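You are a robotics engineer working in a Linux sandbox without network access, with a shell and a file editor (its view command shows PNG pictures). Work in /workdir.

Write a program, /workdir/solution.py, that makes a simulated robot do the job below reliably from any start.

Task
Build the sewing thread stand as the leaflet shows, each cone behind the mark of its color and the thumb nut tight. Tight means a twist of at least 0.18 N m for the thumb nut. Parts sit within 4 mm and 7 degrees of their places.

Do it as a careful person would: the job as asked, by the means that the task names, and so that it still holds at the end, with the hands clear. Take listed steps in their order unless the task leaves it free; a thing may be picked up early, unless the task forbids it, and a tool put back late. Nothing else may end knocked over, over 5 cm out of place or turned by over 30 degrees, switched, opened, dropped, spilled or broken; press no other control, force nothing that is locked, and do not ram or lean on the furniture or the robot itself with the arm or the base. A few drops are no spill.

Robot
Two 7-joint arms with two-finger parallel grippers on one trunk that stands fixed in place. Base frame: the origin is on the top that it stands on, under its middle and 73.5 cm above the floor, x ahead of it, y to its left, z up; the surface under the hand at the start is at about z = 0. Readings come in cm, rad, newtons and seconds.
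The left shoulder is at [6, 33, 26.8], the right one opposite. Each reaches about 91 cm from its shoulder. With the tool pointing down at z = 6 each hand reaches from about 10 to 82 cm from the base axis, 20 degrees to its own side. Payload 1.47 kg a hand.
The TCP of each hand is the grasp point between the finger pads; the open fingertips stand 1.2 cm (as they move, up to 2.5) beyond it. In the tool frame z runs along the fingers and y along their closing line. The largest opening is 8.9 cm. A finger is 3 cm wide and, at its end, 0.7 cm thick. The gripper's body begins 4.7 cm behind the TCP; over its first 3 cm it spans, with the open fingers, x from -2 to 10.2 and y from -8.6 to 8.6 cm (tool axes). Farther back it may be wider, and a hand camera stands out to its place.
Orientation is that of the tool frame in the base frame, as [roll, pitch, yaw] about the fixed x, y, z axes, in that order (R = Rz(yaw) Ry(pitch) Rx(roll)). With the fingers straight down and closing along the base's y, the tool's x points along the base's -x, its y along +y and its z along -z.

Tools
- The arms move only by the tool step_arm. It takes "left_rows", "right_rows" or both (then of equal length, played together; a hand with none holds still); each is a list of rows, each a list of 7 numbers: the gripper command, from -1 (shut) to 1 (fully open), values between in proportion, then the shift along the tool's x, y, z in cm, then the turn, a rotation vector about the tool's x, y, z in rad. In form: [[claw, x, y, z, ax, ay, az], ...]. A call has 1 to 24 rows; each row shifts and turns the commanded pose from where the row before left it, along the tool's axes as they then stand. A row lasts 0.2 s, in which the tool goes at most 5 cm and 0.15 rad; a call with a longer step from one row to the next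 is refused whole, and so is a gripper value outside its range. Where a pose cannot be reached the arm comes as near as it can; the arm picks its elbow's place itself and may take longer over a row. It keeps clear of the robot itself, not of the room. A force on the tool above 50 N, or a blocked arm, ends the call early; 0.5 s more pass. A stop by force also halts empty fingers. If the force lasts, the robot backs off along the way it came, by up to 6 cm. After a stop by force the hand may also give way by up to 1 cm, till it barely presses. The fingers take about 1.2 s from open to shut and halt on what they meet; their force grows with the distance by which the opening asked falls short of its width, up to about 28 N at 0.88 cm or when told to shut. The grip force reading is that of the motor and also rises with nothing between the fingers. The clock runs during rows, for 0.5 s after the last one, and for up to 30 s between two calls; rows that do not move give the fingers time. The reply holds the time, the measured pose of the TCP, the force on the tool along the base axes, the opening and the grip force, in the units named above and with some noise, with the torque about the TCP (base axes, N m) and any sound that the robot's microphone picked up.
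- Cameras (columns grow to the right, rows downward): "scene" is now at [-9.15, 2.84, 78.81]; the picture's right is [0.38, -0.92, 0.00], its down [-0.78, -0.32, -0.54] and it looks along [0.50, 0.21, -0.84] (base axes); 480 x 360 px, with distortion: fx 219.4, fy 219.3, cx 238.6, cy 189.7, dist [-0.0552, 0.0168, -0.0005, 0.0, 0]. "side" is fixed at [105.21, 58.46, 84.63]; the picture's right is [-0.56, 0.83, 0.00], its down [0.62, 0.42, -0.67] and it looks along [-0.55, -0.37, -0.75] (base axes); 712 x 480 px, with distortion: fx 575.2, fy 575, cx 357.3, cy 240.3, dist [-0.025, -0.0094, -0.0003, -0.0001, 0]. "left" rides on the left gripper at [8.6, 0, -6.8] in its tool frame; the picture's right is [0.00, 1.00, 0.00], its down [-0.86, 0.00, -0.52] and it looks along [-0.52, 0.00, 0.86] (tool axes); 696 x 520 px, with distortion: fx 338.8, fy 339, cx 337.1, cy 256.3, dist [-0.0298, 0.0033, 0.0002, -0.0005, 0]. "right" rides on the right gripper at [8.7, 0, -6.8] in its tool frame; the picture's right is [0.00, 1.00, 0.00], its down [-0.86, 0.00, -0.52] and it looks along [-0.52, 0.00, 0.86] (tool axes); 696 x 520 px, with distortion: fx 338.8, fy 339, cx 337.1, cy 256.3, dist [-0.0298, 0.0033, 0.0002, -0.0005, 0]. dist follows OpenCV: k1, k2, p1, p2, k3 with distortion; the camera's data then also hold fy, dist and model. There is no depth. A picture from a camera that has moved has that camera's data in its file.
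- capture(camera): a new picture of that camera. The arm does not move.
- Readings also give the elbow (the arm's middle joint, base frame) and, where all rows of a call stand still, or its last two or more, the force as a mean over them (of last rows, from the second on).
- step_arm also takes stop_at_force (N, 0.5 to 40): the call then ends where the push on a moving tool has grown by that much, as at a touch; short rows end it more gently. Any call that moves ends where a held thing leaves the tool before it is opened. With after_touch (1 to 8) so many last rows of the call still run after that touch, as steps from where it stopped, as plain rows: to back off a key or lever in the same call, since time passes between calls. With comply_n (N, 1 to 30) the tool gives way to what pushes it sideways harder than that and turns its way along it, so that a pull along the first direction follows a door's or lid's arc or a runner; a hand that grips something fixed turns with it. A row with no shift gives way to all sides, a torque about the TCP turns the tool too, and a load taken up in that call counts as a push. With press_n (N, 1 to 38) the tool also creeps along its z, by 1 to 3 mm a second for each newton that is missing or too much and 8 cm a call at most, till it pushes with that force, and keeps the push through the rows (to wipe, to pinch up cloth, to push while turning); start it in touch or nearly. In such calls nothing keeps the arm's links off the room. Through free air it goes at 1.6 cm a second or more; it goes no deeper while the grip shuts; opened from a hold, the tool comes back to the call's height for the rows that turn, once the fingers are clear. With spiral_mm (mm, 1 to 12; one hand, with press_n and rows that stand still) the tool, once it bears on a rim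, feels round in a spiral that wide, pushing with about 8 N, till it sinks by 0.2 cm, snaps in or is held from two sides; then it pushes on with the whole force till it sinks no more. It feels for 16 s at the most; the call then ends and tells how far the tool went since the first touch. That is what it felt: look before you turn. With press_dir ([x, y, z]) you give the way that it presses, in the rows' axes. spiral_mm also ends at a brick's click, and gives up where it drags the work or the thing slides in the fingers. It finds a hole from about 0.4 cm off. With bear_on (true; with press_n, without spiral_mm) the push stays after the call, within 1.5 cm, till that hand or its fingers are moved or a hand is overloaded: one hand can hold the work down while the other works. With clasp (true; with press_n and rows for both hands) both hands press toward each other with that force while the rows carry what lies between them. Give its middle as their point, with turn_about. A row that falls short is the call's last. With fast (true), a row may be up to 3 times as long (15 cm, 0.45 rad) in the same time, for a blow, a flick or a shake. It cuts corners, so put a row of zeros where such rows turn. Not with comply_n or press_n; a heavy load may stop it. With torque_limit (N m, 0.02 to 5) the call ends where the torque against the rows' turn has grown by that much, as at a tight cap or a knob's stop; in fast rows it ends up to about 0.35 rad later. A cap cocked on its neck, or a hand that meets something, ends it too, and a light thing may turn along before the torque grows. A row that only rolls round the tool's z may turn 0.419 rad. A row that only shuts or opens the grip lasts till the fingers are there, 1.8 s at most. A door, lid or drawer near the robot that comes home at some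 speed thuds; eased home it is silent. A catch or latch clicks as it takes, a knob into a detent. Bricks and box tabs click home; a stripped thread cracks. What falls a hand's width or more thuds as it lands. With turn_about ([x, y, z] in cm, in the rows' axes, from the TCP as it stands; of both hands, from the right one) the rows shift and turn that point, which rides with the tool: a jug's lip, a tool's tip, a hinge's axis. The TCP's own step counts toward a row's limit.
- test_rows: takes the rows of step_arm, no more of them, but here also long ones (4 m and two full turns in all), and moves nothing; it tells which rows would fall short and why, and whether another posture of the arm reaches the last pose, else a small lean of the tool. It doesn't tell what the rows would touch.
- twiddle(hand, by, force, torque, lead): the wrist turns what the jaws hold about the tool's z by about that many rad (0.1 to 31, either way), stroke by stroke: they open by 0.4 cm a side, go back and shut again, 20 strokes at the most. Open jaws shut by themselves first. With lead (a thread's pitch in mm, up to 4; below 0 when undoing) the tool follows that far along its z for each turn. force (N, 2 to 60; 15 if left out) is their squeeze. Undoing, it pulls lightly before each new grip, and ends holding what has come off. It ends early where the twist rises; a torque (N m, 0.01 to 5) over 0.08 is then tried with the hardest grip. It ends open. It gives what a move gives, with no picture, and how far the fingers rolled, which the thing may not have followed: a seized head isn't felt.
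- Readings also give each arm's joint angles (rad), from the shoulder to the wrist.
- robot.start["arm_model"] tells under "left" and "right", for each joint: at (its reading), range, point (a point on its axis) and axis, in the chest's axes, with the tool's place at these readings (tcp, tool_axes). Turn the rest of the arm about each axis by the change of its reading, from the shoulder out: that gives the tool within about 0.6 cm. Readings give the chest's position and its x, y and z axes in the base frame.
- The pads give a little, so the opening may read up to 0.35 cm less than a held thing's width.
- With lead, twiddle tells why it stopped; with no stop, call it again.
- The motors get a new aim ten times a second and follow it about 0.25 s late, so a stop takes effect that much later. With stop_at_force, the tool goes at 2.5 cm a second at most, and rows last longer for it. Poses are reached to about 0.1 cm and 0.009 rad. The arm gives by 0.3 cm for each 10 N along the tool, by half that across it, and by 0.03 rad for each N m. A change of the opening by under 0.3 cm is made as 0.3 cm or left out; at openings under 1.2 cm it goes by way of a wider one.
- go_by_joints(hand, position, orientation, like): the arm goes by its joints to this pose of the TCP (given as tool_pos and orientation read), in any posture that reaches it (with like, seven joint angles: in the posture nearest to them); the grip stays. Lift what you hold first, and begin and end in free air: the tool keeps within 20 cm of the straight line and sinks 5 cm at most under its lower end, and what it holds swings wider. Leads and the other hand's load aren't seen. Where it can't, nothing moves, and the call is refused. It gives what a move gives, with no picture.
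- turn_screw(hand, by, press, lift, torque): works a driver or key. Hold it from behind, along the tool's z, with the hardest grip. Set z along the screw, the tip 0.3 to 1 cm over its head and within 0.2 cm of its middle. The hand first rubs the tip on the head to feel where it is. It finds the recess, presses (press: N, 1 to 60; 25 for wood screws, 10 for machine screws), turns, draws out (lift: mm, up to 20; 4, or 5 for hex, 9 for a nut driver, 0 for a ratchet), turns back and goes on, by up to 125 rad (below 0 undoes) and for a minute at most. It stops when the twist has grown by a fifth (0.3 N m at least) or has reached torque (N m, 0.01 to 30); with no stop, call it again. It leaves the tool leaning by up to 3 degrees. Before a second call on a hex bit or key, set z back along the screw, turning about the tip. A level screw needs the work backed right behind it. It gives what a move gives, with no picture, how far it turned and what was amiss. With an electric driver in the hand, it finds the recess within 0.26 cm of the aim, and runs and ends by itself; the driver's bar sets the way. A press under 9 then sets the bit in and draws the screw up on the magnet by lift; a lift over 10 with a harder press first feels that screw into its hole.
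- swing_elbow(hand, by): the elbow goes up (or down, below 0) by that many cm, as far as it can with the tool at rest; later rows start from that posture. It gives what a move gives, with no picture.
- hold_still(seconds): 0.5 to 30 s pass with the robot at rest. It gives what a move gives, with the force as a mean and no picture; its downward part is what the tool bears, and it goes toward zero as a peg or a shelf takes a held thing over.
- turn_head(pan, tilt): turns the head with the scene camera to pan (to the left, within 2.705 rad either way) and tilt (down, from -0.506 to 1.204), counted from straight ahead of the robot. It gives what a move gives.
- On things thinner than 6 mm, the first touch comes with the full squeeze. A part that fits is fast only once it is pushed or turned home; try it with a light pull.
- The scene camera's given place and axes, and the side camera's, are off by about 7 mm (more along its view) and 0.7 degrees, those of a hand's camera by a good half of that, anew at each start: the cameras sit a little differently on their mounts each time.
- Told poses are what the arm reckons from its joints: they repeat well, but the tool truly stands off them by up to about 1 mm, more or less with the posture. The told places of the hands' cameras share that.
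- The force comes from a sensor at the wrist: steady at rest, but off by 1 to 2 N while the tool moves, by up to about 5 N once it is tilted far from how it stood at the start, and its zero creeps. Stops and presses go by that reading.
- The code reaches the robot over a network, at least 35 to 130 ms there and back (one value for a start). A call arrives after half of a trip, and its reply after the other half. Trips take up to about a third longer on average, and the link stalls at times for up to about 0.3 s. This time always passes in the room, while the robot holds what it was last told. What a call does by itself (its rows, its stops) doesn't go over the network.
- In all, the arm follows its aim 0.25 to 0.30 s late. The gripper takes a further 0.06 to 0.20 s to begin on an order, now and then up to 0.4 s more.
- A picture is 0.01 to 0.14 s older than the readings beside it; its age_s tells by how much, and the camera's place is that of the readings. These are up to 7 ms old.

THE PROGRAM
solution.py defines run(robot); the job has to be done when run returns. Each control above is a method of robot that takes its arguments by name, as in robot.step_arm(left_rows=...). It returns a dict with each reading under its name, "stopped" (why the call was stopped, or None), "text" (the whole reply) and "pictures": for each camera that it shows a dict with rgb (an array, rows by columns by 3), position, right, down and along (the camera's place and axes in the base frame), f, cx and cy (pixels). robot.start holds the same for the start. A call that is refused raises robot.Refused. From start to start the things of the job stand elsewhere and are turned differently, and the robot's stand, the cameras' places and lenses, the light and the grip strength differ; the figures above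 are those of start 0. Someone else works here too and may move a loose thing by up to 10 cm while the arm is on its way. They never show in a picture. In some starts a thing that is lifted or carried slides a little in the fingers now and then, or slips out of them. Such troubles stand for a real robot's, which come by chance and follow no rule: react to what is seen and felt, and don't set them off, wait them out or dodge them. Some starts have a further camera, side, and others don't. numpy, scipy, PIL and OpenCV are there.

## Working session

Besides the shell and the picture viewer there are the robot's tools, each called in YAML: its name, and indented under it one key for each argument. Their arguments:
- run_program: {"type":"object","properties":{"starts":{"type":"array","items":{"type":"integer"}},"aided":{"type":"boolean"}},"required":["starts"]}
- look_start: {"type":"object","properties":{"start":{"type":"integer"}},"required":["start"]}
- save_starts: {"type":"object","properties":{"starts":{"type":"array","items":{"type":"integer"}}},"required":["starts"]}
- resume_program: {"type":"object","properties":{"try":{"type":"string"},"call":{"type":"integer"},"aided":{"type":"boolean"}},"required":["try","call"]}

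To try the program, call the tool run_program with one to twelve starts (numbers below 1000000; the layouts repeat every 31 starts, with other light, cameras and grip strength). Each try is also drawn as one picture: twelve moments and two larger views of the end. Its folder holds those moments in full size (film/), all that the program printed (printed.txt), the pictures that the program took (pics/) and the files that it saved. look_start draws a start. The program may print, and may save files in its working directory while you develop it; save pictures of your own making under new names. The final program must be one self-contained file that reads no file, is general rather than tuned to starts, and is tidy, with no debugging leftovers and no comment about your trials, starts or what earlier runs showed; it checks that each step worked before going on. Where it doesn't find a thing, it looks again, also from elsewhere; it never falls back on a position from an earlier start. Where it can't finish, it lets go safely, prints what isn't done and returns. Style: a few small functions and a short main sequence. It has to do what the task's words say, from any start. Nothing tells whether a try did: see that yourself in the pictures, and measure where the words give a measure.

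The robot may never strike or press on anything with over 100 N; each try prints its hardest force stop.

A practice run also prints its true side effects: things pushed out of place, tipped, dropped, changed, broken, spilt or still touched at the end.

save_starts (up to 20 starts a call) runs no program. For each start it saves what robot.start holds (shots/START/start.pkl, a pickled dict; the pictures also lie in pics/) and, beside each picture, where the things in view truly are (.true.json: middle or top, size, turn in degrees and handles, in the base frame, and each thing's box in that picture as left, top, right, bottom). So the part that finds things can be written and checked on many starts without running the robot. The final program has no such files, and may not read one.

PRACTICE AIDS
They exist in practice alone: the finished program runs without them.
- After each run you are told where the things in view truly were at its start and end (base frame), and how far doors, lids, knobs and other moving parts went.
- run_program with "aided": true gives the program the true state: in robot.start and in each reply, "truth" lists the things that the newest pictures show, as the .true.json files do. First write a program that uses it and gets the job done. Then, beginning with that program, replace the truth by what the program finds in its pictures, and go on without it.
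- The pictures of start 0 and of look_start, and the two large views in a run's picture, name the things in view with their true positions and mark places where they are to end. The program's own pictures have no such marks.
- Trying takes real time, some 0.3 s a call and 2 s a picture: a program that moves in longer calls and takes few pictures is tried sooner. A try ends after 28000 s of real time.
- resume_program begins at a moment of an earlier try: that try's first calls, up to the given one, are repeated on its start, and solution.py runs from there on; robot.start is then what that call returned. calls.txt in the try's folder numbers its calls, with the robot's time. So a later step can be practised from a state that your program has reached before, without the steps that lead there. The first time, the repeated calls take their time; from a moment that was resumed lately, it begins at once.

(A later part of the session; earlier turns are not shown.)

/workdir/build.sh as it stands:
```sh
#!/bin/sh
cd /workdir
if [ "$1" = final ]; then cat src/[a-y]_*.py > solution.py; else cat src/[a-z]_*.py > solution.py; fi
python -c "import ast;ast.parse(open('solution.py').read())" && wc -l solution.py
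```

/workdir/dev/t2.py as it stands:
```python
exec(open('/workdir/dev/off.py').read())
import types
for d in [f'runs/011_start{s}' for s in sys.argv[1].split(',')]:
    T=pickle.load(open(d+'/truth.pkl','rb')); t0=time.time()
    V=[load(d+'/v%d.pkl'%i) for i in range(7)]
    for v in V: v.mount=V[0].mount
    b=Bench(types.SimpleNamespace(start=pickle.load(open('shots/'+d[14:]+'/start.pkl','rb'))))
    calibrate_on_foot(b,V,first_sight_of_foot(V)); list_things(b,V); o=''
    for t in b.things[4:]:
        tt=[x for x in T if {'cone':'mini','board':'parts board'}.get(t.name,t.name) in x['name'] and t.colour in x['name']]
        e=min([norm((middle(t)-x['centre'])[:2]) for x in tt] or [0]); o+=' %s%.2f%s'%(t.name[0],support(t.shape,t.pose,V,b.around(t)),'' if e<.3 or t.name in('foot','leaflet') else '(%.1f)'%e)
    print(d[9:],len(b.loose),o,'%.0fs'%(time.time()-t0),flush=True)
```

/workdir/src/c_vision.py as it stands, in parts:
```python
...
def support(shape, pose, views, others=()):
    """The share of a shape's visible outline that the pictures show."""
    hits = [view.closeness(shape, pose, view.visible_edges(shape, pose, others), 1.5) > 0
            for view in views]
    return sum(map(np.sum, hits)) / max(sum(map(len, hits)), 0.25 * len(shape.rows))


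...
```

View /workdir/pics/t5.png

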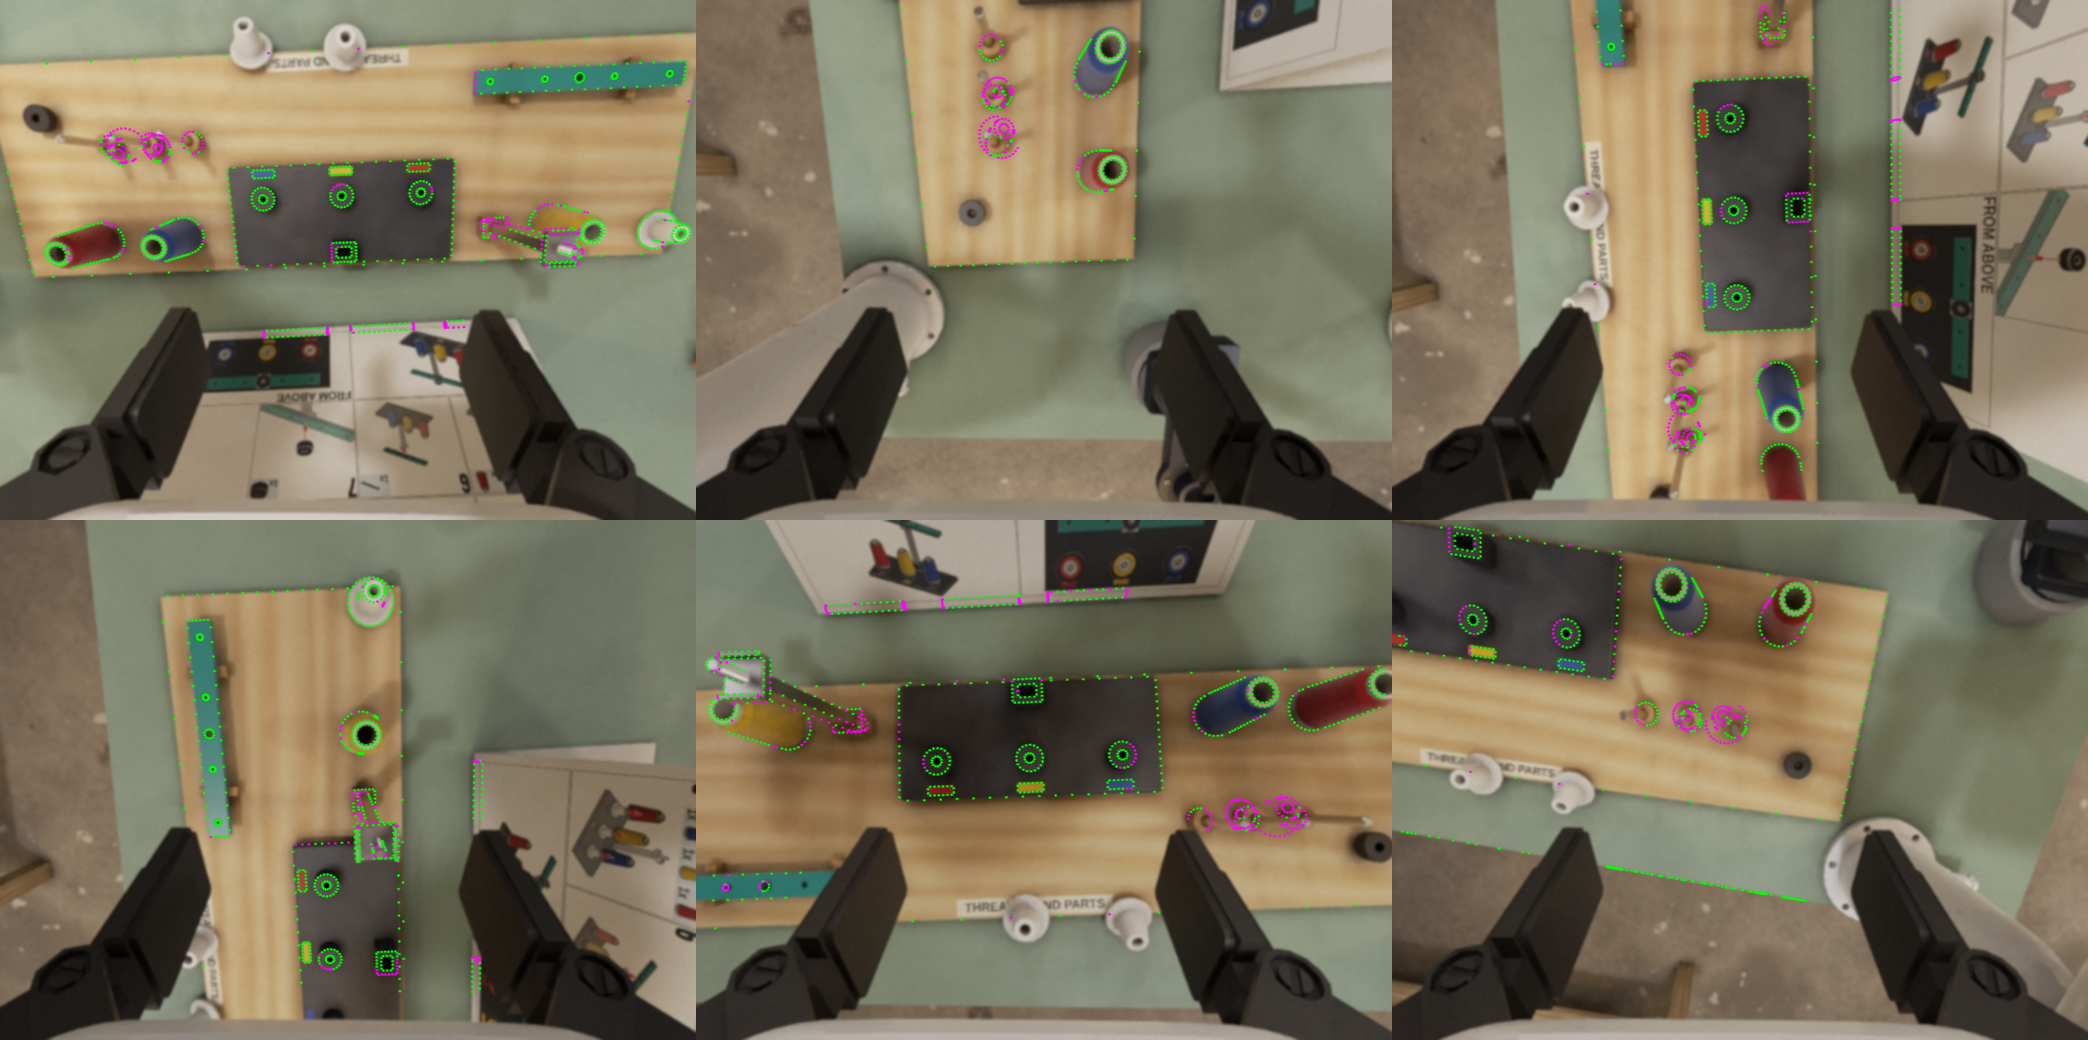

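```bash
cd /workdir && python - <<'E'
s=open('src/c_vision.py').read()
s=s.replace("max(sum(map(len, hits)), 0.25 * len(shape.rows))","max(sum(map(len, hits)), 0.2 * len(views) * len(shape.rows))")
open('src/c_vision.py','w').write(s)
E
export OMP_NUM_THREADS=1; (timeout 560 python dev/t2.py 0,1,3,4,6,30 > /tmp/a.txt 2>&1 &) ; timeout 560 python dev/t2.py 11,15,22,24,26,28; sleep 20; cat /tmp/a.txt
```

```text
start11 12  l0.99 b0.71 f0.93 c0.96 c0.91 c0.90 g0.98 m0.73 h0.94 h0.93 h0.86 n0.97 s0.69 s0.64 s0.64 38s
start15 12  l0.99 b0.68 f0.91 c0.94 c0.87 c0.83 g0.99 m0.67 h0.93 h0.91 h0.88 n0.96 s0.66 s0.65 s0.62 38s
start22 12  l0.98 b0.70 f0.94 c0.92 c0.81 c0.75 g0.98 m0.74 h0.87 h0.83 h0.77 n0.97 s0.74 s0.66 s0.62 39s
start24 12  l0.97 b0.63 f0.90 c0.95 c0.89 c0.83 g0.92 m0.67 h0.87 h0.84 h0.81 n0.96 s0.65 s0.63 s0.54 38s
start26 12  l0.97 b0.71 f0.96 c0.96 c0.87 c0.85 g0.97 m0.78 h0.94 h0.92 h0.89 n0.95 s0.76 s0.69 s0.65 40s
start28 12  l0.97 b0.72 f0.94 c0.91 c0.90 c0.82 g0.98 m0.76 h0.96 h0.96 h0.95 n0.96 s0.76 s0.74 s0.69 40s
start0 12  l0.97 b0.71 f0.95 c0.97 c0.95 c0.92 g0.98 m0.49 h0.98 h0.93 h0.87 n0.96 s0.73 s0.69 s0.67 39s
start1 12  l0.96 b0.64 f0.92 c0.95 c0.90 c0.82 g0.97 m0.75 h0.88 h0.81 h0.80 n0.95 s0.65 s0.64 s0.58 39s
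start3 12  l0.96 b0.65 f0.94 c0.95 c0.86 c0.89 g0.98 m0.70 h0.94 h0.91 h0.90 n0.92 s0.74 s0.62 s0.55 39s
start4 12  l0.99 b0.61 f0.93 c0.98 c0.95 c0.76 g0.98 m0.70 h0.89 h0.88 h0.87 n0.97 s0.74 s0.66 s0.62 39s
start6 12  l0.98 b0.73 f0.96 c0.96 c0.93 c0.90 g0.99 m0.77 h0.97 h0.92 h0.87 n0.95 s0.77 s0.72 s0.71 39s
start30 12  l0.98 b0.71 f0.94 c0.96 c0.94 c0.93 g0.97 m0.76 h0.97 h0.89 h0.86 n0.95 s0.72 s0.68 s0.64 41s
```

```bash
cd /workdir && ./build.sh
```

```text
1342 solution.py
```

run_program:
  starts: [7,0,4,6]
  aided: true

```text
start 7: the program ran to its end; ended at 1397 s after 920 calls; force stops 0; side effects: cs nut is still touched; picture: runs/012_start7/film.png
truly, at the start (base frame, cm): thread stand foot middle [50.0, 10.6, 2.7], turned -180.0 degrees; mast middle [67.0, 8.5, 8.7], turned -180.0 degrees; spindle middle [34.0, 19.0, 4.9], turned -180.0 degrees; cone holder middle [72.1, 31.8, 1.6], turned 144.0 degrees; red mini cone middle [24.5, 8.5, 4.5], turned -180.0 degrees; spindle middle [29.5, 19.0, 4.9], turned -180.0 degrees; cone holder middle [41.4, 24.8, 2.5], turned 61.0 degrees; yellow mini cone middle [74.0, 8.5, 4.5], turned -180.0 degrees; spindle middle [25.0, 19.0, 4.9], turned -180.0 degrees; cone holder middle [35.3, 32.4, 1.6], turned 45.0 degrees; blue mini cone middle [32.2, 8.5, 4.5], turned -180.0 degrees; guide arm middle [74.5, 23.5, 2.5], turned -180.0 degrees; thumb nut middle [18.0, 22.0, 1.7], turned -180.0 degrees; thread stand leaflet middle [51.5, -11.1, 13.3], turned -175.0 degrees; thread stand parts board middle [50.0, 16.0, 1.6], turned -180.0 degrees
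truly, at the end (base frame, cm): thread stand foot middle [50.0, 10.6, 2.7], turned -180.0 degrees; mast middle [50.0, 6.7, 10.1], turned 179.0 degrees; spindle middle [50.0, 12.7, 6.3], turned -165.0 degrees; cone holder middle [58.5, 12.8, 5.3], turned 91.0 degrees; red mini cone middle [58.5, 12.8, 7.8], turned -118.0 degrees; spindle middle [41.5, 12.7, 6.3], turned -153.0 degrees; cone holder middle [50.1, 12.6, 5.3], turned 15.0 degrees; yellow mini cone middle [50.1, 12.6, 7.8], turned 105.0 degrees; spindle middle [58.5, 12.7, 6.3], turned -142.0 degrees; cone holder middle [41.6, 12.7, 5.3], turned -165.0 degrees; blue mini cone middle [41.6, 12.7, 7.8], turned 165.0 degrees; guide arm middle [49.9, 6.7, 16.2], turned 179.0 degrees; thumb nut middle [51.0, 1.3, 20.6], turned -75.0 degrees; thread stand leaflet middle [51.5, -11.1, 13.3], turned -175.0 degrees; thread stand parts board middle [50.0, 16.0, 1.6], turned -180.0 degrees
[402] Setback: the cone did not go down.
[493] Setback: the cone did not go down.
[582] Setback: the cone did not go down.
[689] Setback: the foot is no longer where it was.
[795] Setback: the foot is no longer where it was.
[827] Setback: the foot is no longer where it was.
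[856] Setback: the foot is no longer where it was.
[888] Setback: the foot is no longer where it was.
[920] Setback: the foot is no longer where it was.
[920] Not done: nut

start 0: the program ran to its end; ended at 832 s after 496 calls; force stops 0; side effects: none; picture: runs/012_start0/film.png
truly, at the start (base frame, cm): thread stand foot middle [50.0, 10.6, 2.7], turned -180.0 degrees; mast middle [67.0, 8.5, 8.7], turned -180.0 degrees; spindle middle [34.0, 19.0, 4.9], turned -180.0 degrees; cone holder middle [85.4, 6.7, 2.5], turned 123.0 degrees; red mini cone middle [22.9, 7.1, 4.5], turned 104.0 degrees; spindle middle [29.5, 19.0, 4.9], turned -180.0 degrees; cone holder middle [52.4, 32.2, 1.6], turned 78.0 degrees; yellow mini cone middle [74.0, 8.5, 4.5], turned -180.0 degrees; spindle middle [25.0, 19.0, 4.9], turned -180.0 degrees; cone holder middle [12.7, 23.9, 2.5], turned -177.0 degrees; blue mini cone middle [32.2, 8.5, 4.5], turned -180.0 degrees; guide arm middle [74.5, 23.5, 2.5], turned -180.0 degrees; thumb nut middle [18.0, 22.0, 1.7], turned -180.0 degrees; thread stand leaflet middle [53.1, -11.6, 13.3], turned -168.0 degrees; thread stand parts board middle [50.0, 16.0, 1.6], turned -180.0 degrees
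truly, at the end (base frame, cm): thread stand foot middle [50.0, 10.6, 2.7], turned -180.0 degrees; mast middle [50.0, 6.7, 10.1], turned -180.0 degrees; spindle middle [50.0, 12.6, 6.3], turned -166.0 degrees; cone holder middle [41.6, 12.7, 5.3], turned -141.0 degrees; red mini cone middle [58.6, 12.9, 7.8], turned 164.0 degrees; spindle middle [41.5, 12.7, 6.3], turned -150.0 degrees; cone holder middle [50.0, 12.6, 5.3], turned 16.0 degrees; yellow mini cone middle [49.9, 12.6, 7.8], turned 105.0 degrees; spindle middle [58.5, 12.8, 6.3], turned -137.0 degrees; cone holder middle [58.5, 12.8, 5.3], turned -85.0 degrees; blue mini cone middle [41.6, 12.7, 7.8], turned 165.0 degrees; guide arm middle [74.2, 14.8, 1.3], turned 152.0 degrees; thumb nut middle [18.0, 22.0, 1.7], turned -180.0 degrees; thread stand leaflet middle [53.1, -11.6, 13.3], turned -168.0 degrees; thread stand parts board middle [50.0, 16.0, 1.6], turned -180.0 degrees
[366] Setback: the foot is no longer where it was.
[400] Setback: the foot is no longer where it was.
[432] Setback: the foot is no longer where it was.
[466] Setback: the foot is no longer where it was.
[496] Setback: the guide slipped out.
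[496] Not done: guide

start 4: the program ran to its end; ended at 759 s after 414 calls; force stops 0; side effects: none; picture: runs/012_start4/film.png
truly, at the start (base frame, cm): thread stand foot middle [50.0, 10.6, 2.7], turned -180.0 degrees; mast middle [67.0, 8.5, 8.7], turned -180.0 degrees; spindle middle [34.0, 19.0, 4.9], turned -180.0 degrees; cone holder middle [86.6, 9.8, 2.5], turned -11.0 degrees; red mini cone middle [24.5, 8.5, 4.5], turned -180.0 degrees; spindle middle [29.5, 19.0, 4.9], turned -180.0 degrees; cone holder middle [70.6, 29.0, 2.2], turned 165.0 degrees; yellow mini cone middle [78.8, 10.1, 4.5], turned -39.0 degrees; spindle middle [25.0, 19.0, 4.9], turned -180.0 degrees; cone holder middle [36.6, 32.2, 1.6], turned -28.0 degrees; blue mini cone middle [32.2, 8.5, 4.5], turned -180.0 degrees; guide arm middle [74.5, 23.5, 2.5], turned -180.0 degrees; thumb nut middle [16.3, 16.9, 1.7], turned 162.0 degrees; thread stand leaflet middle [51.5, -10.7, 13.3], turned -174.0 degrees; thread stand parts board middle [50.0, 16.0, 1.6], turned -180.0 degrees
truly, at the end (base frame, cm): thread stand foot middle [50.0, 10.6, 2.7], turned -180.0 degrees; mast middle [50.0, 6.7, 10.1], turned 180.0 degrees; spindle middle [50.0, 12.7, 6.3], turned -165.0 degrees; cone holder middle [86.6, 9.8, 2.5], turned -11.0 degrees; red mini cone middle [24.5, 8.5, 4.5], turned -180.0 degrees; spindle middle [41.5, 12.7, 6.3], turned -152.0 degrees; cone holder middle [41.5, 12.8, 5.3], turned 134.0 degrees; yellow mini cone middle [58.5, 12.7, 5.9], turned -120.0 degrees; spindle middle [58.6, 12.9, 6.3], turned -116.0 degrees; cone holder middle [50.1, 12.8, 5.3], turned -59.0 degrees; blue mini cone middle [32.2, 8.5, 4.5], turned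 -180.0 degrees; guide arm middle [74.5, 23.5, 2.5], turned -180.0 degrees; thumb nut middle [16.3, 16.9, 1.7], turned 162.0 degrees; thread stand parts board middle [50.0, 16.0, 1.6], turned -180.0 degrees; thread stand leaflet middle [51.5, -10.7, 13.3], turned -174.0 degrees
[262] Setback: the cone bumped into something.
[306] Setback: no yellow cone was found.
[336] Setback: no yellow cone was found.
[361] Setback: no yellow cone was found.
[389] Setback: no yellow cone was found.
[414] Setback: no yellow cone was found.
[414] Not done: yellow cone

start 6: the program ran to its end; ended at 866 s after 499 calls; force stops 0; side effects: none; picture: runs/012_start6/film.png
truly, at the start (base frame, cm): thread stand foot middle [48.9, 20.9, 2.6], turned 76.0 degrees; mast middle [67.0, 8.5, 8.7], turned -180.0 degrees; spindle middle [34.0, 19.0, 4.9], turned -180.0 degrees; cone holder middle [87.3, 14.9, 2.5], turned -60.0 degrees; red mini cone middle [24.5, 8.5, 4.5], turned -180.0 degrees; spindle middle [29.5, 19.0, 4.9], turned -180.0 degrees; cone holder middle [73.0, 32.8, 1.6], turned 111.0 degrees; yellow mini cone middle [76.8, 9.4, 4.5], turned 162.0 degrees; spindle middle [25.0, 19.0, 4.9], turned -180.0 degrees; cone holder middle [22.0, 29.6, 2.1], turned -69.0 degrees; blue mini cone middle [32.2, 8.5, 4.5], turned -180.0 degrees; guide arm middle [74.5, 23.5, 2.5], turned -180.0 degrees; thumb nut middle [18.0, 22.0, 1.7], turned -180.0 degrees; cream pillowcase middle [56.5, -61.6, 14.8], its own corners [[74.9, -49.8, 14.5], [74.2, -49.9, 14.7], [74.3, -49.7, 14.9], [74.7, -50.5, 14.9]], 28% lying open; ironing board middle [66.1, -62.0, -29.6], turned -180.0 degrees; thread stand parts board middle [50.0, 16.0, 1.6], turned -180.0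 degrees
truly, at the end (base frame, cm): thread stand foot middle [49.0, 20.9, 2.6], turned 76.0 degrees; mast middle [45.2, 21.9, 9.9], turned 76.0 degrees; spindle middle [51.0, 20.5, 6.2], turned -43.0 degrees; cone holder middle [49.0, 12.1, 5.3], turned 16.0 degrees; red mini cone middle [24.5, 8.5, 4.5], turned -180.0 degrees; spindle middle [53.1, 28.8, 6.1], turned -10.0 degrees; cone holder middle [51.0, 20.5, 5.2], turned 38.0 degrees; yellow mini cone middle [51.0, 20.6, 7.6], turned 44.0 degrees; spindle middle [49.0, 12.2, 6.3], turned 30.0 degrees; cone holder middle [53.1, 28.8, 5.1], turned 62.0 degrees; blue mini cone middle [77.5, 18.9, 2.8], turned 138.0 degrees; guide arm middle [74.5, 23.5, 2.5], turned -180.0 degrees; thumb nut middle [18.0, 22.0, 1.7], turned -180.0 degrees; thread stand parts board middle [50.0, 16.0, 1.6], turned -180.0 degrees; thread stand leaflet middle [51.1, -8.4, 13.3], turned 179.0 degrees
[357] Setback: the cone did not go down.
[387] Setback: the cone slipped out.
[425] Setback: the cone is not between the fingers.
[467] Setback: the left arm was stopped: stopped (left hand): the held thing left the tool; the commanded pose is now the measured one.
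[499] Setback: the cone cannot be reached.
[499] Not done: blue cone
```

```bash
cd /workdir; cut -c1-210 runs/012_start7/log.txt | head -150
```

```text
[30 40s]   find foot 1 [([50.3, 13.3, 0.8], 0, np.float64(1.0))]
[30 40s]   calib [8.084, -0.078, -6.877, -0.424, -0.428, 1.536] err(mm) [-0.3  0.  -1.7] tilt 0.1/0 [1.   0.96 0.16 0.94 0.98 0.95 0.91 0.95 1.  ]
[30 40s]   find leaflet 1 [([50.7, -1.5, 0.4], 60, np.float64(1.0))]
[30 40s]   find board 1 [([50.0, 16.0, -0.2], 0, np.float64(0.69))]
[30 40s]   foot v1 True sup 0.96 moved [-0.02  0.01  0.   -0.   -0.01 -0.  ] err(mm) [-0.3  0.  -1.7] tilt 0.1/0
[30 40s]   find cone 3 [([32.2, 8.5, 0.8], 0, np.float64(0.98)), ([24.5, 8.5, 0.8], 0, np.float64(0.88)), ([74.0, 8.6, 0.8], 1, np.float64(0.85))]
[30 40s]   find guide 1 [([74.5, 23.5, 1.9], 0, np.float64(0.97))]
[30 40s]   find mast 1 [([67.0, 8.5, 0.7], 0, np.float64(0.79))]
[30 40s]   find holder 3 [([35.2, 32.4, -0.1], 0, np.float64(0.92)), ([72.1, 31.7, -0.1], 0, np.float64(0.9)), ([41.4, 24.8, 0.8], 0, np.float64(0.89))]
[30 40s]   find nut 1 [([18.0, 22.0, 0.8], 2, np.float64(0.99))]
[30 40s]   find spindle 3 [([24.9, 19.0, 0.8], 1, np.float64(0.77)), ([29.6, 19.0, 0.9], 0, np.float64(0.74)), ([34.0, 18.9, 0.9], 1, np.float64(0.63))]
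[59 106s]   calib [8.22, -0.089, -6.981, -0.425, -0.43, 1.536] err(mm) [-0.3  0.2 -0.4] tilt 0.2/0 [1.   0.96 0.12 0.94 0.99 0.95 0.91 0.94 1.   0.89 0.94 0.95 0.91 0.86 0.97]
[59 106s] TAKE left mast  [67.03  8.54  0.83] lean 0 head -0
[64 118s]   sight v16 mast True sup 0.86 moved [-0.14 -0.38  0.07 -0.07  0.08  0.14] err(mm) [ 0.1 -0.1 -1.5] tilt 0.1/0
[67 124s]   sight v17 mast True sup 0.81 moved [-0.13 -0.09  0.1  -0.06  0.01  0.18] err(mm) [-0.  -0.2 -1.4] tilt 0.0/0
[69 128s]   taken gap 2.89
[69 128s] PUT mast 0
[74 133s]   sight v18 mast True sup 0.76 moved [-0.13 -0.65 -0.02 -0.23  0.06 -0.02] err(mm) [-0.1  0.3 -0.7] tilt 0.2/1
[74 133s]   foot v18 True sup 0.92 moved [ 0.23  0.14 -0.08 -0.01 -0.03 -0.1 ] err(mm) [-0.1  0.3 -0.5] tilt 0.2/0
[76 137s]   centre [-0.03 -0.11 -0.26]
[79 140s]   centre [-0.33 -0.09  0.44]
[80 142s]   lower -0.26 F [-0.5, 0.7, -0.4] gap 2.89
[81 142s]     step_arm F [-0.2, 1.3, 0.4] gap 2.89 stopped in row 7 (left hand): the force on the tool changed by as much as was asked; the commanded pose now lies on the row's line, as far along as the tool go
[81 144s]   lower 0.04 F [-0.2, 1.3, 0.4] gap 2.89
[85 151s]   sight v19 mast True sup 0.87 moved [-0.07 -0.08 -0.01 -0.33  0.28 -0.13] err(mm) [-0.1 -0.3 -1.1] tilt 0.1/0
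[85 151s] TAKE left spindle  [33.99 18.95  0.9 ] lean 15 head -135
[90 160s]   sight v20 spindle True sup 0.76 moved [-0.21  0.28 -0.02  0.16  0.11 -0.  ] err(mm) [-0.3 -0.1 -0.4] tilt 0.3/0
[93 165s]   sight v21 spindle True sup 0.91 moved [-0.45  0.3  -0.05  0.1   0.05 -0.  ] err(mm) [-0.7  0.1 -0.5] tilt 0.2/0
[95 169s]   taken gap 0.81
[95 169s] PUT spindle 0.0
[100 176s]   sight v22 spindle True sup 0.87 moved [ 0.25  0.25  0.03  0.13 -0.15 -0.  ] err(mm) [-0.7 -0.2 -1.1] tilt 0.4/0
[100 176s]   foot v22 True sup 0.89 moved [-0.42 -0.29 -0.25 -0.01 -0.01  0.08] err(mm) [-0.5  0.  -0.7] tilt 0.2/0
[105 182s]   centre [-0.09 -0.28  0.  ]
[110 186s]   centre [-0.76  0.4  -0.09]
[111 189s]   lower -0.42 F [0.2, 0.4, -0.3] gap 0.81
[112 189s]     step_arm F [-0.8, 0.3, 0.5] gap 0.81 stopped in row 3 (left hand): the force on the tool changed by as much as was asked; the commanded pose now lies on the row's line, as far along as the tool g
[112 191s]   lower 0.04 F [-0.8, 0.3, 0.5] gap 0.81
[116 197s]   sight v23 spindle True sup 0.75 moved [-0.12  0.13 -0.05 -0.17 -0.06  0.  ] err(mm) [-0.7 -0.5 -0.7] tilt 0.2/0
[116 197s] TAKE left spindle  [29.52 19.01  0.88] lean 15 head -150
[122 205s]   sight v24 spindle True sup 0.82 moved [-0.33  0.32 -0.01  0.15  0.02  0.  ] err(mm) [-0.3  0.3 -0.6] tilt 0.4/0
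[125 211s]   sight v25 spindle True sup 0.82 moved [-0.01 -0.05 -0.04 -0.04  0.    0.  ] err(mm) [-0.3  0.3 -0.7] tilt 0.3/0
[127 215s]   taken gap 0.81
[127 215s] PUT spindle -8.5
[132 222s]   sight v26 spindle True sup 0.81 moved [ 0.18  0.01  0.01  0.   -0.09 -0.  ] err(mm) [ 0.3 -0.5 -1. ] tilt 0.2/0
[132 222s]   foot v26 True sup 0.85 moved [ 0.05 -0.07  0.1   0.   -0.01  0.  ] err(mm) [-0.5 -0.  -0.6] tilt 0.2/0
[133 225s]   centre [-0.15  0.08 -0.55]
[138 229s]   centre [-0.54  0.23  0.35]
[139 229s]     step_arm F [-0.3, 1.1, -0.5] gap 0.81 stopped in row 8 (left hand): the force on the tool changed by as much as was asked; the commanded pose now lies on the row's line, as far along as the tool 
[139 232s]   lower 0.37 F [-0.3, 1.1, -0.5] gap 0.81
[143 235s]   centre [-0.1   0.18 -0.05]
[144 238s]   lower -0.23 F [1.3, -1.7, 0.5] gap 0.81
[145 238s]     step_arm F [1.1, -0.6, 0.5] gap 0.81 stopped in row 4 (left hand): the force on the tool changed by as much as was asked; the commanded pose now lies on the row's line, as far along as the tool g
[145 239s]   lower 0.04 F [1.1, -0.6, 0.5] gap 0.81
[149 246s]   sight v27 spindle True sup 0.81 moved [-0.01 -0.02 -0.03  0.44  0.09  0.  ] err(mm) [-0.4  0.2 -0.7] tilt 0.4/0
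[149 246s] TAKE left spindle  [24.87 19.04  0.77] lean 15 head -150
[155 253s]   sight v28 spindle True sup 0.91 moved [ 0.68  0.17  0.02 -0.05  0.21 -0.  ] err(mm) [-0.3  0.4 -1.7] tilt 0.6/0
[158 259s]   sight v29 spindle True sup 0.94 moved [ 0.29 -0.35  0.   -0.33 -0.18 -0.  ] err(mm) [-0.1  0.3 -1.7] tilt 0.3/0
[160 263s]   taken gap 0.81
[160 263s] PUT spindle 8.5
[165 272s]   sight v30 spindle True sup 0.73 moved [ 0.36  0.16  0.03  0.1  -0.21 -0.  ] err(mm) [ 0.7  0.6 -1.9] tilt 0.2/0
[165 272s]   foot v30 True sup 0.94 moved [-0.07  0.42 -0.19  0.    0.02  0.  ] err(mm) [-0.5  0.4 -0.8] tilt 0.2/0
[167 275s]   centre [-0.31 -0.03  0.35]
[172 280s]   centre [ 0.7  -0.62 -0.15]
[173 282s]   lower -0.39 F [-0.1, 0.7, -0.3] gap 0.81
[174 284s]   lower -0.03 F [-0.4, 1.3, 3.1] gap 0.81
[178 291s]   sight v31 spindle True sup 0.84 moved [-0.19  0.32 -0.05  0.05 -0.06  0.  ] err(mm) [-0.6  0.1 -1.5] tilt 0.4/0
[178 291s] TAKE left holder  [41.36 24.81  0.92] lean 25 head -105
[184 299s]   sight v32 holder True sup 0.82 moved [ 0.19 -0.35 -0.12 -0.25 -0.38 -0.  ] err(mm) [-0.2 -0.2  0.1] tilt 0.3/0
[187 305s]   sight v33 holder True sup 0.93 moved [-0.03  0.21  0.05  0.07  0.05  0.  ] err(mm) [-0.3 -0.   0.2] tilt 0.2/0
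[189 309s]   taken gap 2.41
[189 309s] PUT holder 0.0
[194 315s]   sight v34 holder True sup 0.71 moved [-0.05 -0.15 -0.03 -0.05  0.01  0.  ] err(mm) [-0.3  0.1  0.6] tilt 0.4/0
[194 315s]   foot v34 True sup 0.91 moved [ 0.15 -0.16 -0.03  0.01  0.01  0.02] err(mm) [-0.4  0.2 -0.8] tilt 0.2/0
[194 315s]   sight v34 spindle True sup 0.84 moved [-0.08 -0.    0.   -0.27  0.05 -0.  ] err(mm) [-0.6 -0.2 -0.8] tilt 0.1/0
[195 318s]   centre [-0.07  0.05 -0.34]
[200 324s]   centre [ 0.62 -0.47  1.52]
[201 326s]   lower -0.27 F [-0.7, 0.2, 0.0] gap 2.41
[203 332s]   lower 0.05 F [-2.8, 0.9, 7.0] gap 2.41
[207 340s]   sight v35 holder True sup 0.82 moved [0.18 0.35 0.01 0.79 1.05 0.  ] err(mm) [-0.  -0.6  0. ] tilt 1.2/0
[207 340s] TAKE left holder  [35.24 32.44  0.03] lean 25 head -105
[213 350s]   sight v36 holder True sup 0.86 moved [-0.08  0.13 -0.13 -0.05 -0.02 -0.  ] err(mm) [-0.6  0.5  0.2] tilt 0.2/0
[216 355s]   sight v37 holder True sup 0.88 moved [-0.11  0.07  0.06  0.1  -0.09 -0.  ] err(mm) [-0.8  0.6  0.3] tilt 0.2/0
[218 359s]   taken gap 2.48
[218 359s] PUT holder -8.5
[223 369s]   sight v38 holder True sup 0.70 moved [-0.06 -0.02  0.02 -0.02 -0.03  0.  ] err(mm) [ 0.4  0.2 -0.1] tilt 0.1/0
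[223 369s]   foot v38 True sup 0.94 moved [ 0.57 -0.33  0.03 -0.   -0.01 -0.03] err(mm) [ 0.2 -0.1 -0.8] tilt 0.2/0
[223 369s]   sight v38 spindle True sup 0.69 moved [-0.04 -0.06 -0.    0.6   0.14  0.  ] err(mm) [ 0.5 -0.2 -0.9] tilt 0.9/0
[228 375s]   centre [0.06 0.52 0.24]
[233 380s]   centre [-0.64  0.54  0.14]
[234 382s]   lower -0.43 F [-0.2, -0.4, -0.2] gap 2.48
[235 382s]     step_arm F [-0.5, -0.2, 0.5] gap 2.48 stopped in row 24 (left hand): the force on the tool changed by as much as was asked; the commanded pose now lies on the row's line, as far along as the tool
[235 388s]   lower 0.07 F [-0.5, -0.2, 0.5] gap 2.48
[239 395s]   sight v39 holder True sup 0.70 moved [ 0.11  0.32 -0.09  0.53 -1.11  0.  ] err(mm) [0.3 0.  0.2] tilt 1.3/0
[239 395s] TAKE left holder  [72.13 31.79 -0.07] lean 25 head -60
[245 406s]   sight v40 holder True sup 0.87 moved [-0.13 -0.48  0.01 -0.14 -0.19  0.  ] err(mm) [ 0.1 -0.6 -0.7] tilt 0.1/0
[248 412s]   sight v41 holder True sup 0.95 moved [-0.15  0.34  0.32 -0.06  0.01 -0.  ] err(mm) [-0.  -0.2 -0.4] tilt 0.1/0
[250 415s]   taken gap 2.48
[250 415s] PUT holder 8.5
[255 423s]   sight v42 holder True sup 0.77 moved [ 0.21 -0.29 -0.06 -0.08 -0.06 -0.  ] err(mm) [-0.1  0.6 -0.6] tilt 0.1/0
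[255 423s]   foot v42 True sup 0.85 moved [-0.52 -0.01 -0.01 -0.01 -0.01  0.07] err(mm) [-0.3 -0.1 -0.8] tilt 0.2/0
[255 423s]   sight v42 spindle True sup 0.78 moved [ 0.03  0.02  0.    0.02  0.35 -0.  ] err(mm) [-0.2 -0.1 -1.5] tilt 0.3/0
[256 426s]   centre [0.33 0.12 0.42]
[257 427s]   centre [ 0.24  0.16 -0.38]
[258 430s]   lower -0.42 F [-0.7, 0.0, -0.1] gap 2.48
[259 430s]     step_arm F [-1.0, 0.1, 0.5] gap 2.48 stopped in row 24 (left hand): the force on the tool changed by as much as was asked; the commanded pose now lies on the row's line, as far along as the tool 
[259 436s]   lower 0.07 F [-1.0, 0.1, 0.5] gap 2.48
[263 443s]   sight v43 holder True sup 0.83 moved [ 0.09 -0.34  0.08 -0.33 -0.06 -0.  ] err(mm) [ 0.2  0.2 -0.4] tilt 0.3/0
[263 443s] TAKE left cone yellow [73.92  8.58  0.92] lean 20 head -60
[269 451s]   sight v44 cone True sup 0.99 moved [ 0.4  -1.02  0.06 -0.79 -0.55  0.  ] err(mm) [-0.3 -0.1 -0. ] tilt 0.2/0
[272 456s]   sight v45 cone True sup 0.85 moved [-0.27 -0.17  0.29 -0.31 -0.12 -0.  ] err(mm) [-0.6 -0.1  0.3] tilt 0.5/0
[274 461s]   taken gap 3.83
[274 461s] PUT yellow cone 0.0
[279 467s]   sight v46 cone True sup 0.83 moved [ 0.15 -0.42  0.15 -0.22 -0.18  0.01] err(mm) [-0.6 -0.6  0.5] tilt 0.3/1
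[279 467s]   foot v46 True sup 0.95 moved [ 0.05  0.4  -0.05 -0.01  0.   -0.02] err(mm) [-0.3  0.3 -0.9] tilt 0.2/0
[279 467s]   sight v46 spindle True sup 0.91 moved [-0.01 -0.01 -0.    0.1   0.04 -0.  ] err(mm) [-0.5 -0.2 -0.9] tilt 0.1/0
[284 473s]   centre [-0.02  0.62  0.71]
[289 477s]   centre [-0.32  0.74 -0.19]
[290 480s]   lower -0.28 F [-0.4, 0.2, 0.0] gap 3.83
[291 480s]     step_arm F [-0.6, 0.2, 0.7] gap 3.83 stopped in row 23 (left hand): the force on the tool changed by as much as was asked; the commanded pose now lies on the row's line, as far along as the tool 
[291 486s]   lower 0.11 F [-0.6, 0.2, 0.7] gap 3.83
[295 492s]   sight v47 cone True sup 0.99 moved [ 0.36 -0.81  0.3  -0.74 -0.6  -0.  ] err(mm) [-0.4  0.1  0.7] tilt 0.8/0
[295 492s] TAKE left cone blue [32.22  8.51  0.95] lean 20 head 60
[301 504s]   sight v48 cone True sup 0.99 moved [ 0.1   0.    0.04 -0.15  0.16 -0.  ] err(mm) [0.1 0.2 0.3] tilt 0.3/0
[304 510s]   sight v49 cone True sup 0.96 moved [0.22 0.13 0.2  0.07 0.06 0.  ] err(mm) [0.4 0.2 0.5] tilt 0.3/0
[306 514s]   taken gap 3.8
[306 514s] PUT blue cone -8.5
[311 520s]   sight v50 cone True sup 0.85 moved [ 0.29  0.28  0.1   0.26 -0.16  0.  ] err(mm) [0.4 0.2 1.1] tilt 0.6/0
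[311 520s]   foot v50 True sup 0.94 moved [ 0.36  0.19 -0.01 -0.   -0.   -0.08] err(mm) [ 0.1  0.5 -0.9] tilt 0.2/0
[311 520s]   sight v50 spindle True sup 0.82 moved [-0.02  0.01  0.   -0.42 -0.01 -0.  ] err(mm) [ 0.2  0.7 -0.9] tilt 0.5/0
[313 524s]   centre [ 0.19 -0.01  0.31]
[318 528s]   centre [-0.01 -0.31  0.13]
[319 531s]   lower -0.29 F [0.0, -0.2, -0.2] gap 3.8
[320 531s]     step_arm F [-0.4, -0.4, 0.6] gap 3.8 stopped in row 23 (left hand): the force on the tool changed by as much as was asked; the commanded pose now lies on the row's line, as far along as the tool 
[320 536s]   lower 0.13 F [-0.4, -0.4, 0.6] gap 3.8
[324 543s]   sight v51 cone True sup 1.00 moved [ 0.38  0.79  0.3   0.9  -0.68  0.  ] err(mm) [0.2 0.4 0.8] tilt 1.0/0
[324 543s] TAKE left cone red [24.54  8.5   0.98] lean 20 head -165
[330 554s]   sight v52 cone True sup 0.93 moved [-0.77  0.17  0.02 -0.01  0.32  0.  ] err(mm) [-0.4  0.2  0.6] tilt 0.1/0
[333 560s]   sight v53 cone True sup 0.92 moved [-0.52 -0.2   0.35 -0.08  0.23 -0.  ] err(mm) [-0.8  0.   0.9] tilt 0.1/0
[335 564s]   taken gap 3.72
[335 564s] PUT red cone 8.5
[340 572s]   sight v54 cone True sup 0.92 moved [-0.15  0.1   0.08  0.03  0.14  0.  ] err(mm) [-0.4 -0.8  1.6] tilt 0.0/0
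[340 572s]   foot v54 True sup 0.83 moved [-0.45 -0.45 -0.11  0.01 -0.01  0.07] err(mm) [-0.4  0.  -1. ] tilt 0.2/0
[340 572s]   sight v54 spindle True sup 0.73 moved [-0.03 -0.01 -0.   -0.03 -0.33 -0.  ] err(mm) [-0.5 -0.2 -1.7] tilt 0.4/0
[344 577s]   centre [-0.23 -0.07  0.13]
[349 582s]   centre [ 0.56 -0.91 -0.35]
[350 584s]   lower -0.37 F [-0.5, 0.2, -0.1] gap 3.72
[351 584s]     step_arm F [-0.7, 0.3, 0.5] gap 3.72 stopped in row 22 (left hand): the force on the tool changed by as much as was asked; the commanded pose now lies on the row's line, as far along as the tool 
[351 590s]   lower 0.27 F [-0.7, 0.3, 0.5] gap 3.72
[355 593s]   centre [ 0.19  0.2  -0.49]
[356 593s]     step_arm F [-0.9, 0.1, 1.1] gap 3.72 stopped in row 5 (left hand): the force on the tool changed by as much as was asked; the commanded pose now lies on the row's line, as far along as the tool g
```

View /workdir/runs/012_start7/film.png

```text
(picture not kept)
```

```bash
cd /workdir && cat > dev/lg.sh <<'E'
#!/bin/sh
# lg.sh run from to
awk -v a=${2:-0} -v b=${3:-99999} '{n=substr($1,2)+0; if(n>=a&&n<=b) print}' runs/$1/log.txt | grep -v "force on the tool changed" | sed 's/np.float64//g; s/  */ /g' | cut -c1-${4:-170}
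E
chmod +x dev/lg.sh; dev/lg.sh 012_start7 351 405 | grep -v centre; dev/lg.sh 012_start7 583 830 | grep -v "find\|centre"
```

```text
[351 590s] lower 0.27 F [-0.7, 0.3, 0.5] gap 3.72
[356 594s] lower 0.25 F [-0.9, 0.1, 1.1] gap 3.72
[359 598s] lower 0.27 F [-0.4, 0.3, 0.4] gap 3.72
[366 604s] lower 0.26 F [-0.8, 0.2, 0.8] gap 3.72
[369 607s] lower 0.24 F [-0.7, 0.1, 0.7] gap 3.72
[376 614s] lower 0.27 F [-0.8, 0.0, 0.6] gap 3.72
[383 620s] lower 0.27 F [-0.6, 0.3, 0.8] gap 3.72
[390 626s] lower 0.26 F [-0.5, 0.3, 1.0] gap 3.72
[397 633s] lower 0.26 F [-0.6, 0.1, 0.8] gap 3.72
[402 637s] PRINT Setback: the cone did not go down.
[613 942s] foot v75 True sup 0.87 moved [ 0.25 0.05 0.43 0.01 0.03 -0.01] err(mm) [-0.4 -0.1 -0.2] tilt 0.2/0
[613 942s] PUT red cone 8.5
[617 973s] sight v84 cone True sup 0.86 moved [ 0.18 -0.06 0.16 -0.14 0.06 -0. ] err(mm) [-0.3 -1. 2.3] tilt 0.1/0
[617 973s] foot v84 True sup 0.88 moved [-0.16 0.21 -0.24 0.01 -0.01 0.03] err(mm) [-0.5 0.1 -0.5] tilt 0.2/0
[617 973s] sight v84 spindle True sup 0.64 moved [-0.01 -0.01 -0. 0.13 -0.25 0. ] err(mm) [-0.7 0.1 -1.3] tilt 1.9/2
[624 984s] lower -0.42 F [-0.5, 0.4, 0.0] gap 3.72
[625 989s] lower 0.24 F [-0.5, 0.4, 1.2] gap 3.72
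[632 996s] lower 0.25 F [-0.8, 0.1, 1.0] gap 3.72
[637 1000s] lower 0.25 F [-0.5, -0.3, 1.1] gap 3.72
[644 1006s] lower 0.25 F [-0.4, 0.0, 0.9] gap 3.72
[651 1013s] lower 0.25 F [-0.7, 0.4, 0.9] gap 3.72
[655 1017s] lower 0.26 F [-0.4, -0.1, 1.1] gap 3.72
[662 1023s] lower 0.24 F [-0.9, 0.2, 1.0] gap 3.72
[669 1030s] lower 0.20 F [-0.6, 0.1, 1.1] gap 3.72
[673 1036s] sight v85 cone True sup 1.00 moved [-0.83 -0.79 0.35 -0.47 0.81 -0. ] err(mm) [-0.4 -0.6 1.2] tilt 0.8/0
[673 1036s] TAKE left guide [74.47 23.48 2.09] lean 10 head -0
[679 1044s] sight v86 guide True sup 0.99 moved [ 0.26 0.14 -0.03 -0. -0.12 0.01] err(mm) [-0.1 -0.1 -0.1] tilt 0.6/0
[682 1050s] sight v87 guide True sup 0.96 moved [ 0.17 0.08 -0.04 -0.04 0.17 0.02] err(mm) [ 0.1 0. -0.1] tilt 0.6/0
[684 1053s] taken gap 2.2
[684 1053s] PUT guide 0
[689 1060s] sight v88 guide True sup 0.91 moved [-0.07 -0.07 0.09 -0.01 0.06 -0.01] err(mm) [ 0.7 -0.6 0.1] tilt 0.1/0
[689 1060s] foot v88 False sup 0.40 moved [ 0. 0. 0. 0. -0. -0.] err(mm) [-0.5 0.1 -0.5] tilt 0.2/0
[689 1060s] PRINT Setback: the foot is no longer where it was.
[719 1094s] foot v89 True sup 0.85 moved [ 0.29 -0.13 0.23 0.01 -0.02 -0.12] err(mm) [-0.3 -0. -0.2] tilt 0.2/0
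[719 1094s] PUT guide 0
[723 1114s] sight v98 guide True sup 0.91 moved [-0.1 -0.05 0.08 -0.01 0.1 0. ] err(mm) [ 0.7 -0. 0.3] tilt 0.2/1
[723 1114s] foot v98 True sup 0.54 moved [ 0.83 -0.03 -0.06 -0. -0. -0.01] err(mm) [ 0.6 -0.1 -0.3] tilt 0.2/0
[723 1114s] sight v98 mast True sup 0.87 moved [ 0.05 0.03 -0. 0.02 -0.25 0.18] err(mm) [ 0.3 -0.7 -1. ] tilt 0.2/0
[729 1123s] lower -0.25 F [0.0, -0.2, 0.3] gap 2.2
[730 1125s] lower 0.41 F [-0.5, -0.3, 1.0] gap 2.2
[737 1131s] lower 0.44 F [-0.2, -0.2, 1.2] gap 2.2
[744 1138s] lower 0.23 F [0.0, 0.0, 0.0] gap 2.2
[751 1144s] lower 0.40 F [-0.6, -0.2, 1.1] gap 2.2
[754 1147s] lower 0.43 F [-0.1, 0.1, 0.8] gap 2.2
[761 1154s] lower 0.42 F [-0.5, 0.0, 1.1] gap 2.2
[767 1159s] lower 0.42 F [-0.3, -0.4, 0.8] gap 2.2
[772 1164s] lower 0.41 F [-0.3, -0.3, 0.9] gap 2.2
[776 1168s] lower 0.02 F [-0.2, 0.0, 1.4] gap 2.2
[780 1175s] sight v99 guide True sup 1.00 moved [ 0.36 1.77 -0.15 -1.23 -0.38 0.41] err(mm) [ 0. -0.6 -0. ] tilt 1.6/0
[780 1175s] TAKE left nut [18.06 22.01 0.95] lean -20 head -44
[785 1186s] sight v100 nut True sup 1.00 moved [ 0.13 -1.05 -0.13 -0.19 -0.18 0. ] err(mm) [ 0.4 -1. 0.3] tilt 2.4/0
[788 1192s] sight v101 nut True sup 1.00 moved [ 0.01 0.14 -0.05 -0.05 -0. 0. ] err(mm) [ 0.5 -0.8 0.3] tilt 2.4/0
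[790 1195s] taken gap 2.72
[790 1195s] PUT nut 0
[795 1202s] sight v102 nut True sup 0.92 moved [-0.02 0.09 0.12 -0.01 -0. 0. ] err(mm) [0. 1.1 0.3] tilt 0.2/3
[795 1202s] foot v102 False sup 0.46 moved [ 0. 0. 0. -0. -0. 0.] err(mm) [ 0.6 -0.1 -0.3] tilt 0.2/0
[795 1202s] PRINT Setback: the foot is no longer where it was.
[823 1236s] foot v103 True sup 0.94 moved [-0.71 0.05 0.07 0.01 -0.01 0.1 ] err(mm) [-0.1 -0. -0.2] tilt 0.2/0
[823 1236s] PUT nut 0
[827 1252s] sight v112 nut True sup 0.92 moved [0. 0.09 0.09 0.01 0.01 0. ] err(mm) [-0. 1.1 0.3] tilt 0.4/2
[827 1252s] foot v112 False sup 0.30 moved [ 0. 0. 0. 0. 0. -0.] err(mm) [-0.1 -0. -0.2] tilt 0.2/0
[827 1252s] PRINT Setback: the foot is no longer where it was.
```

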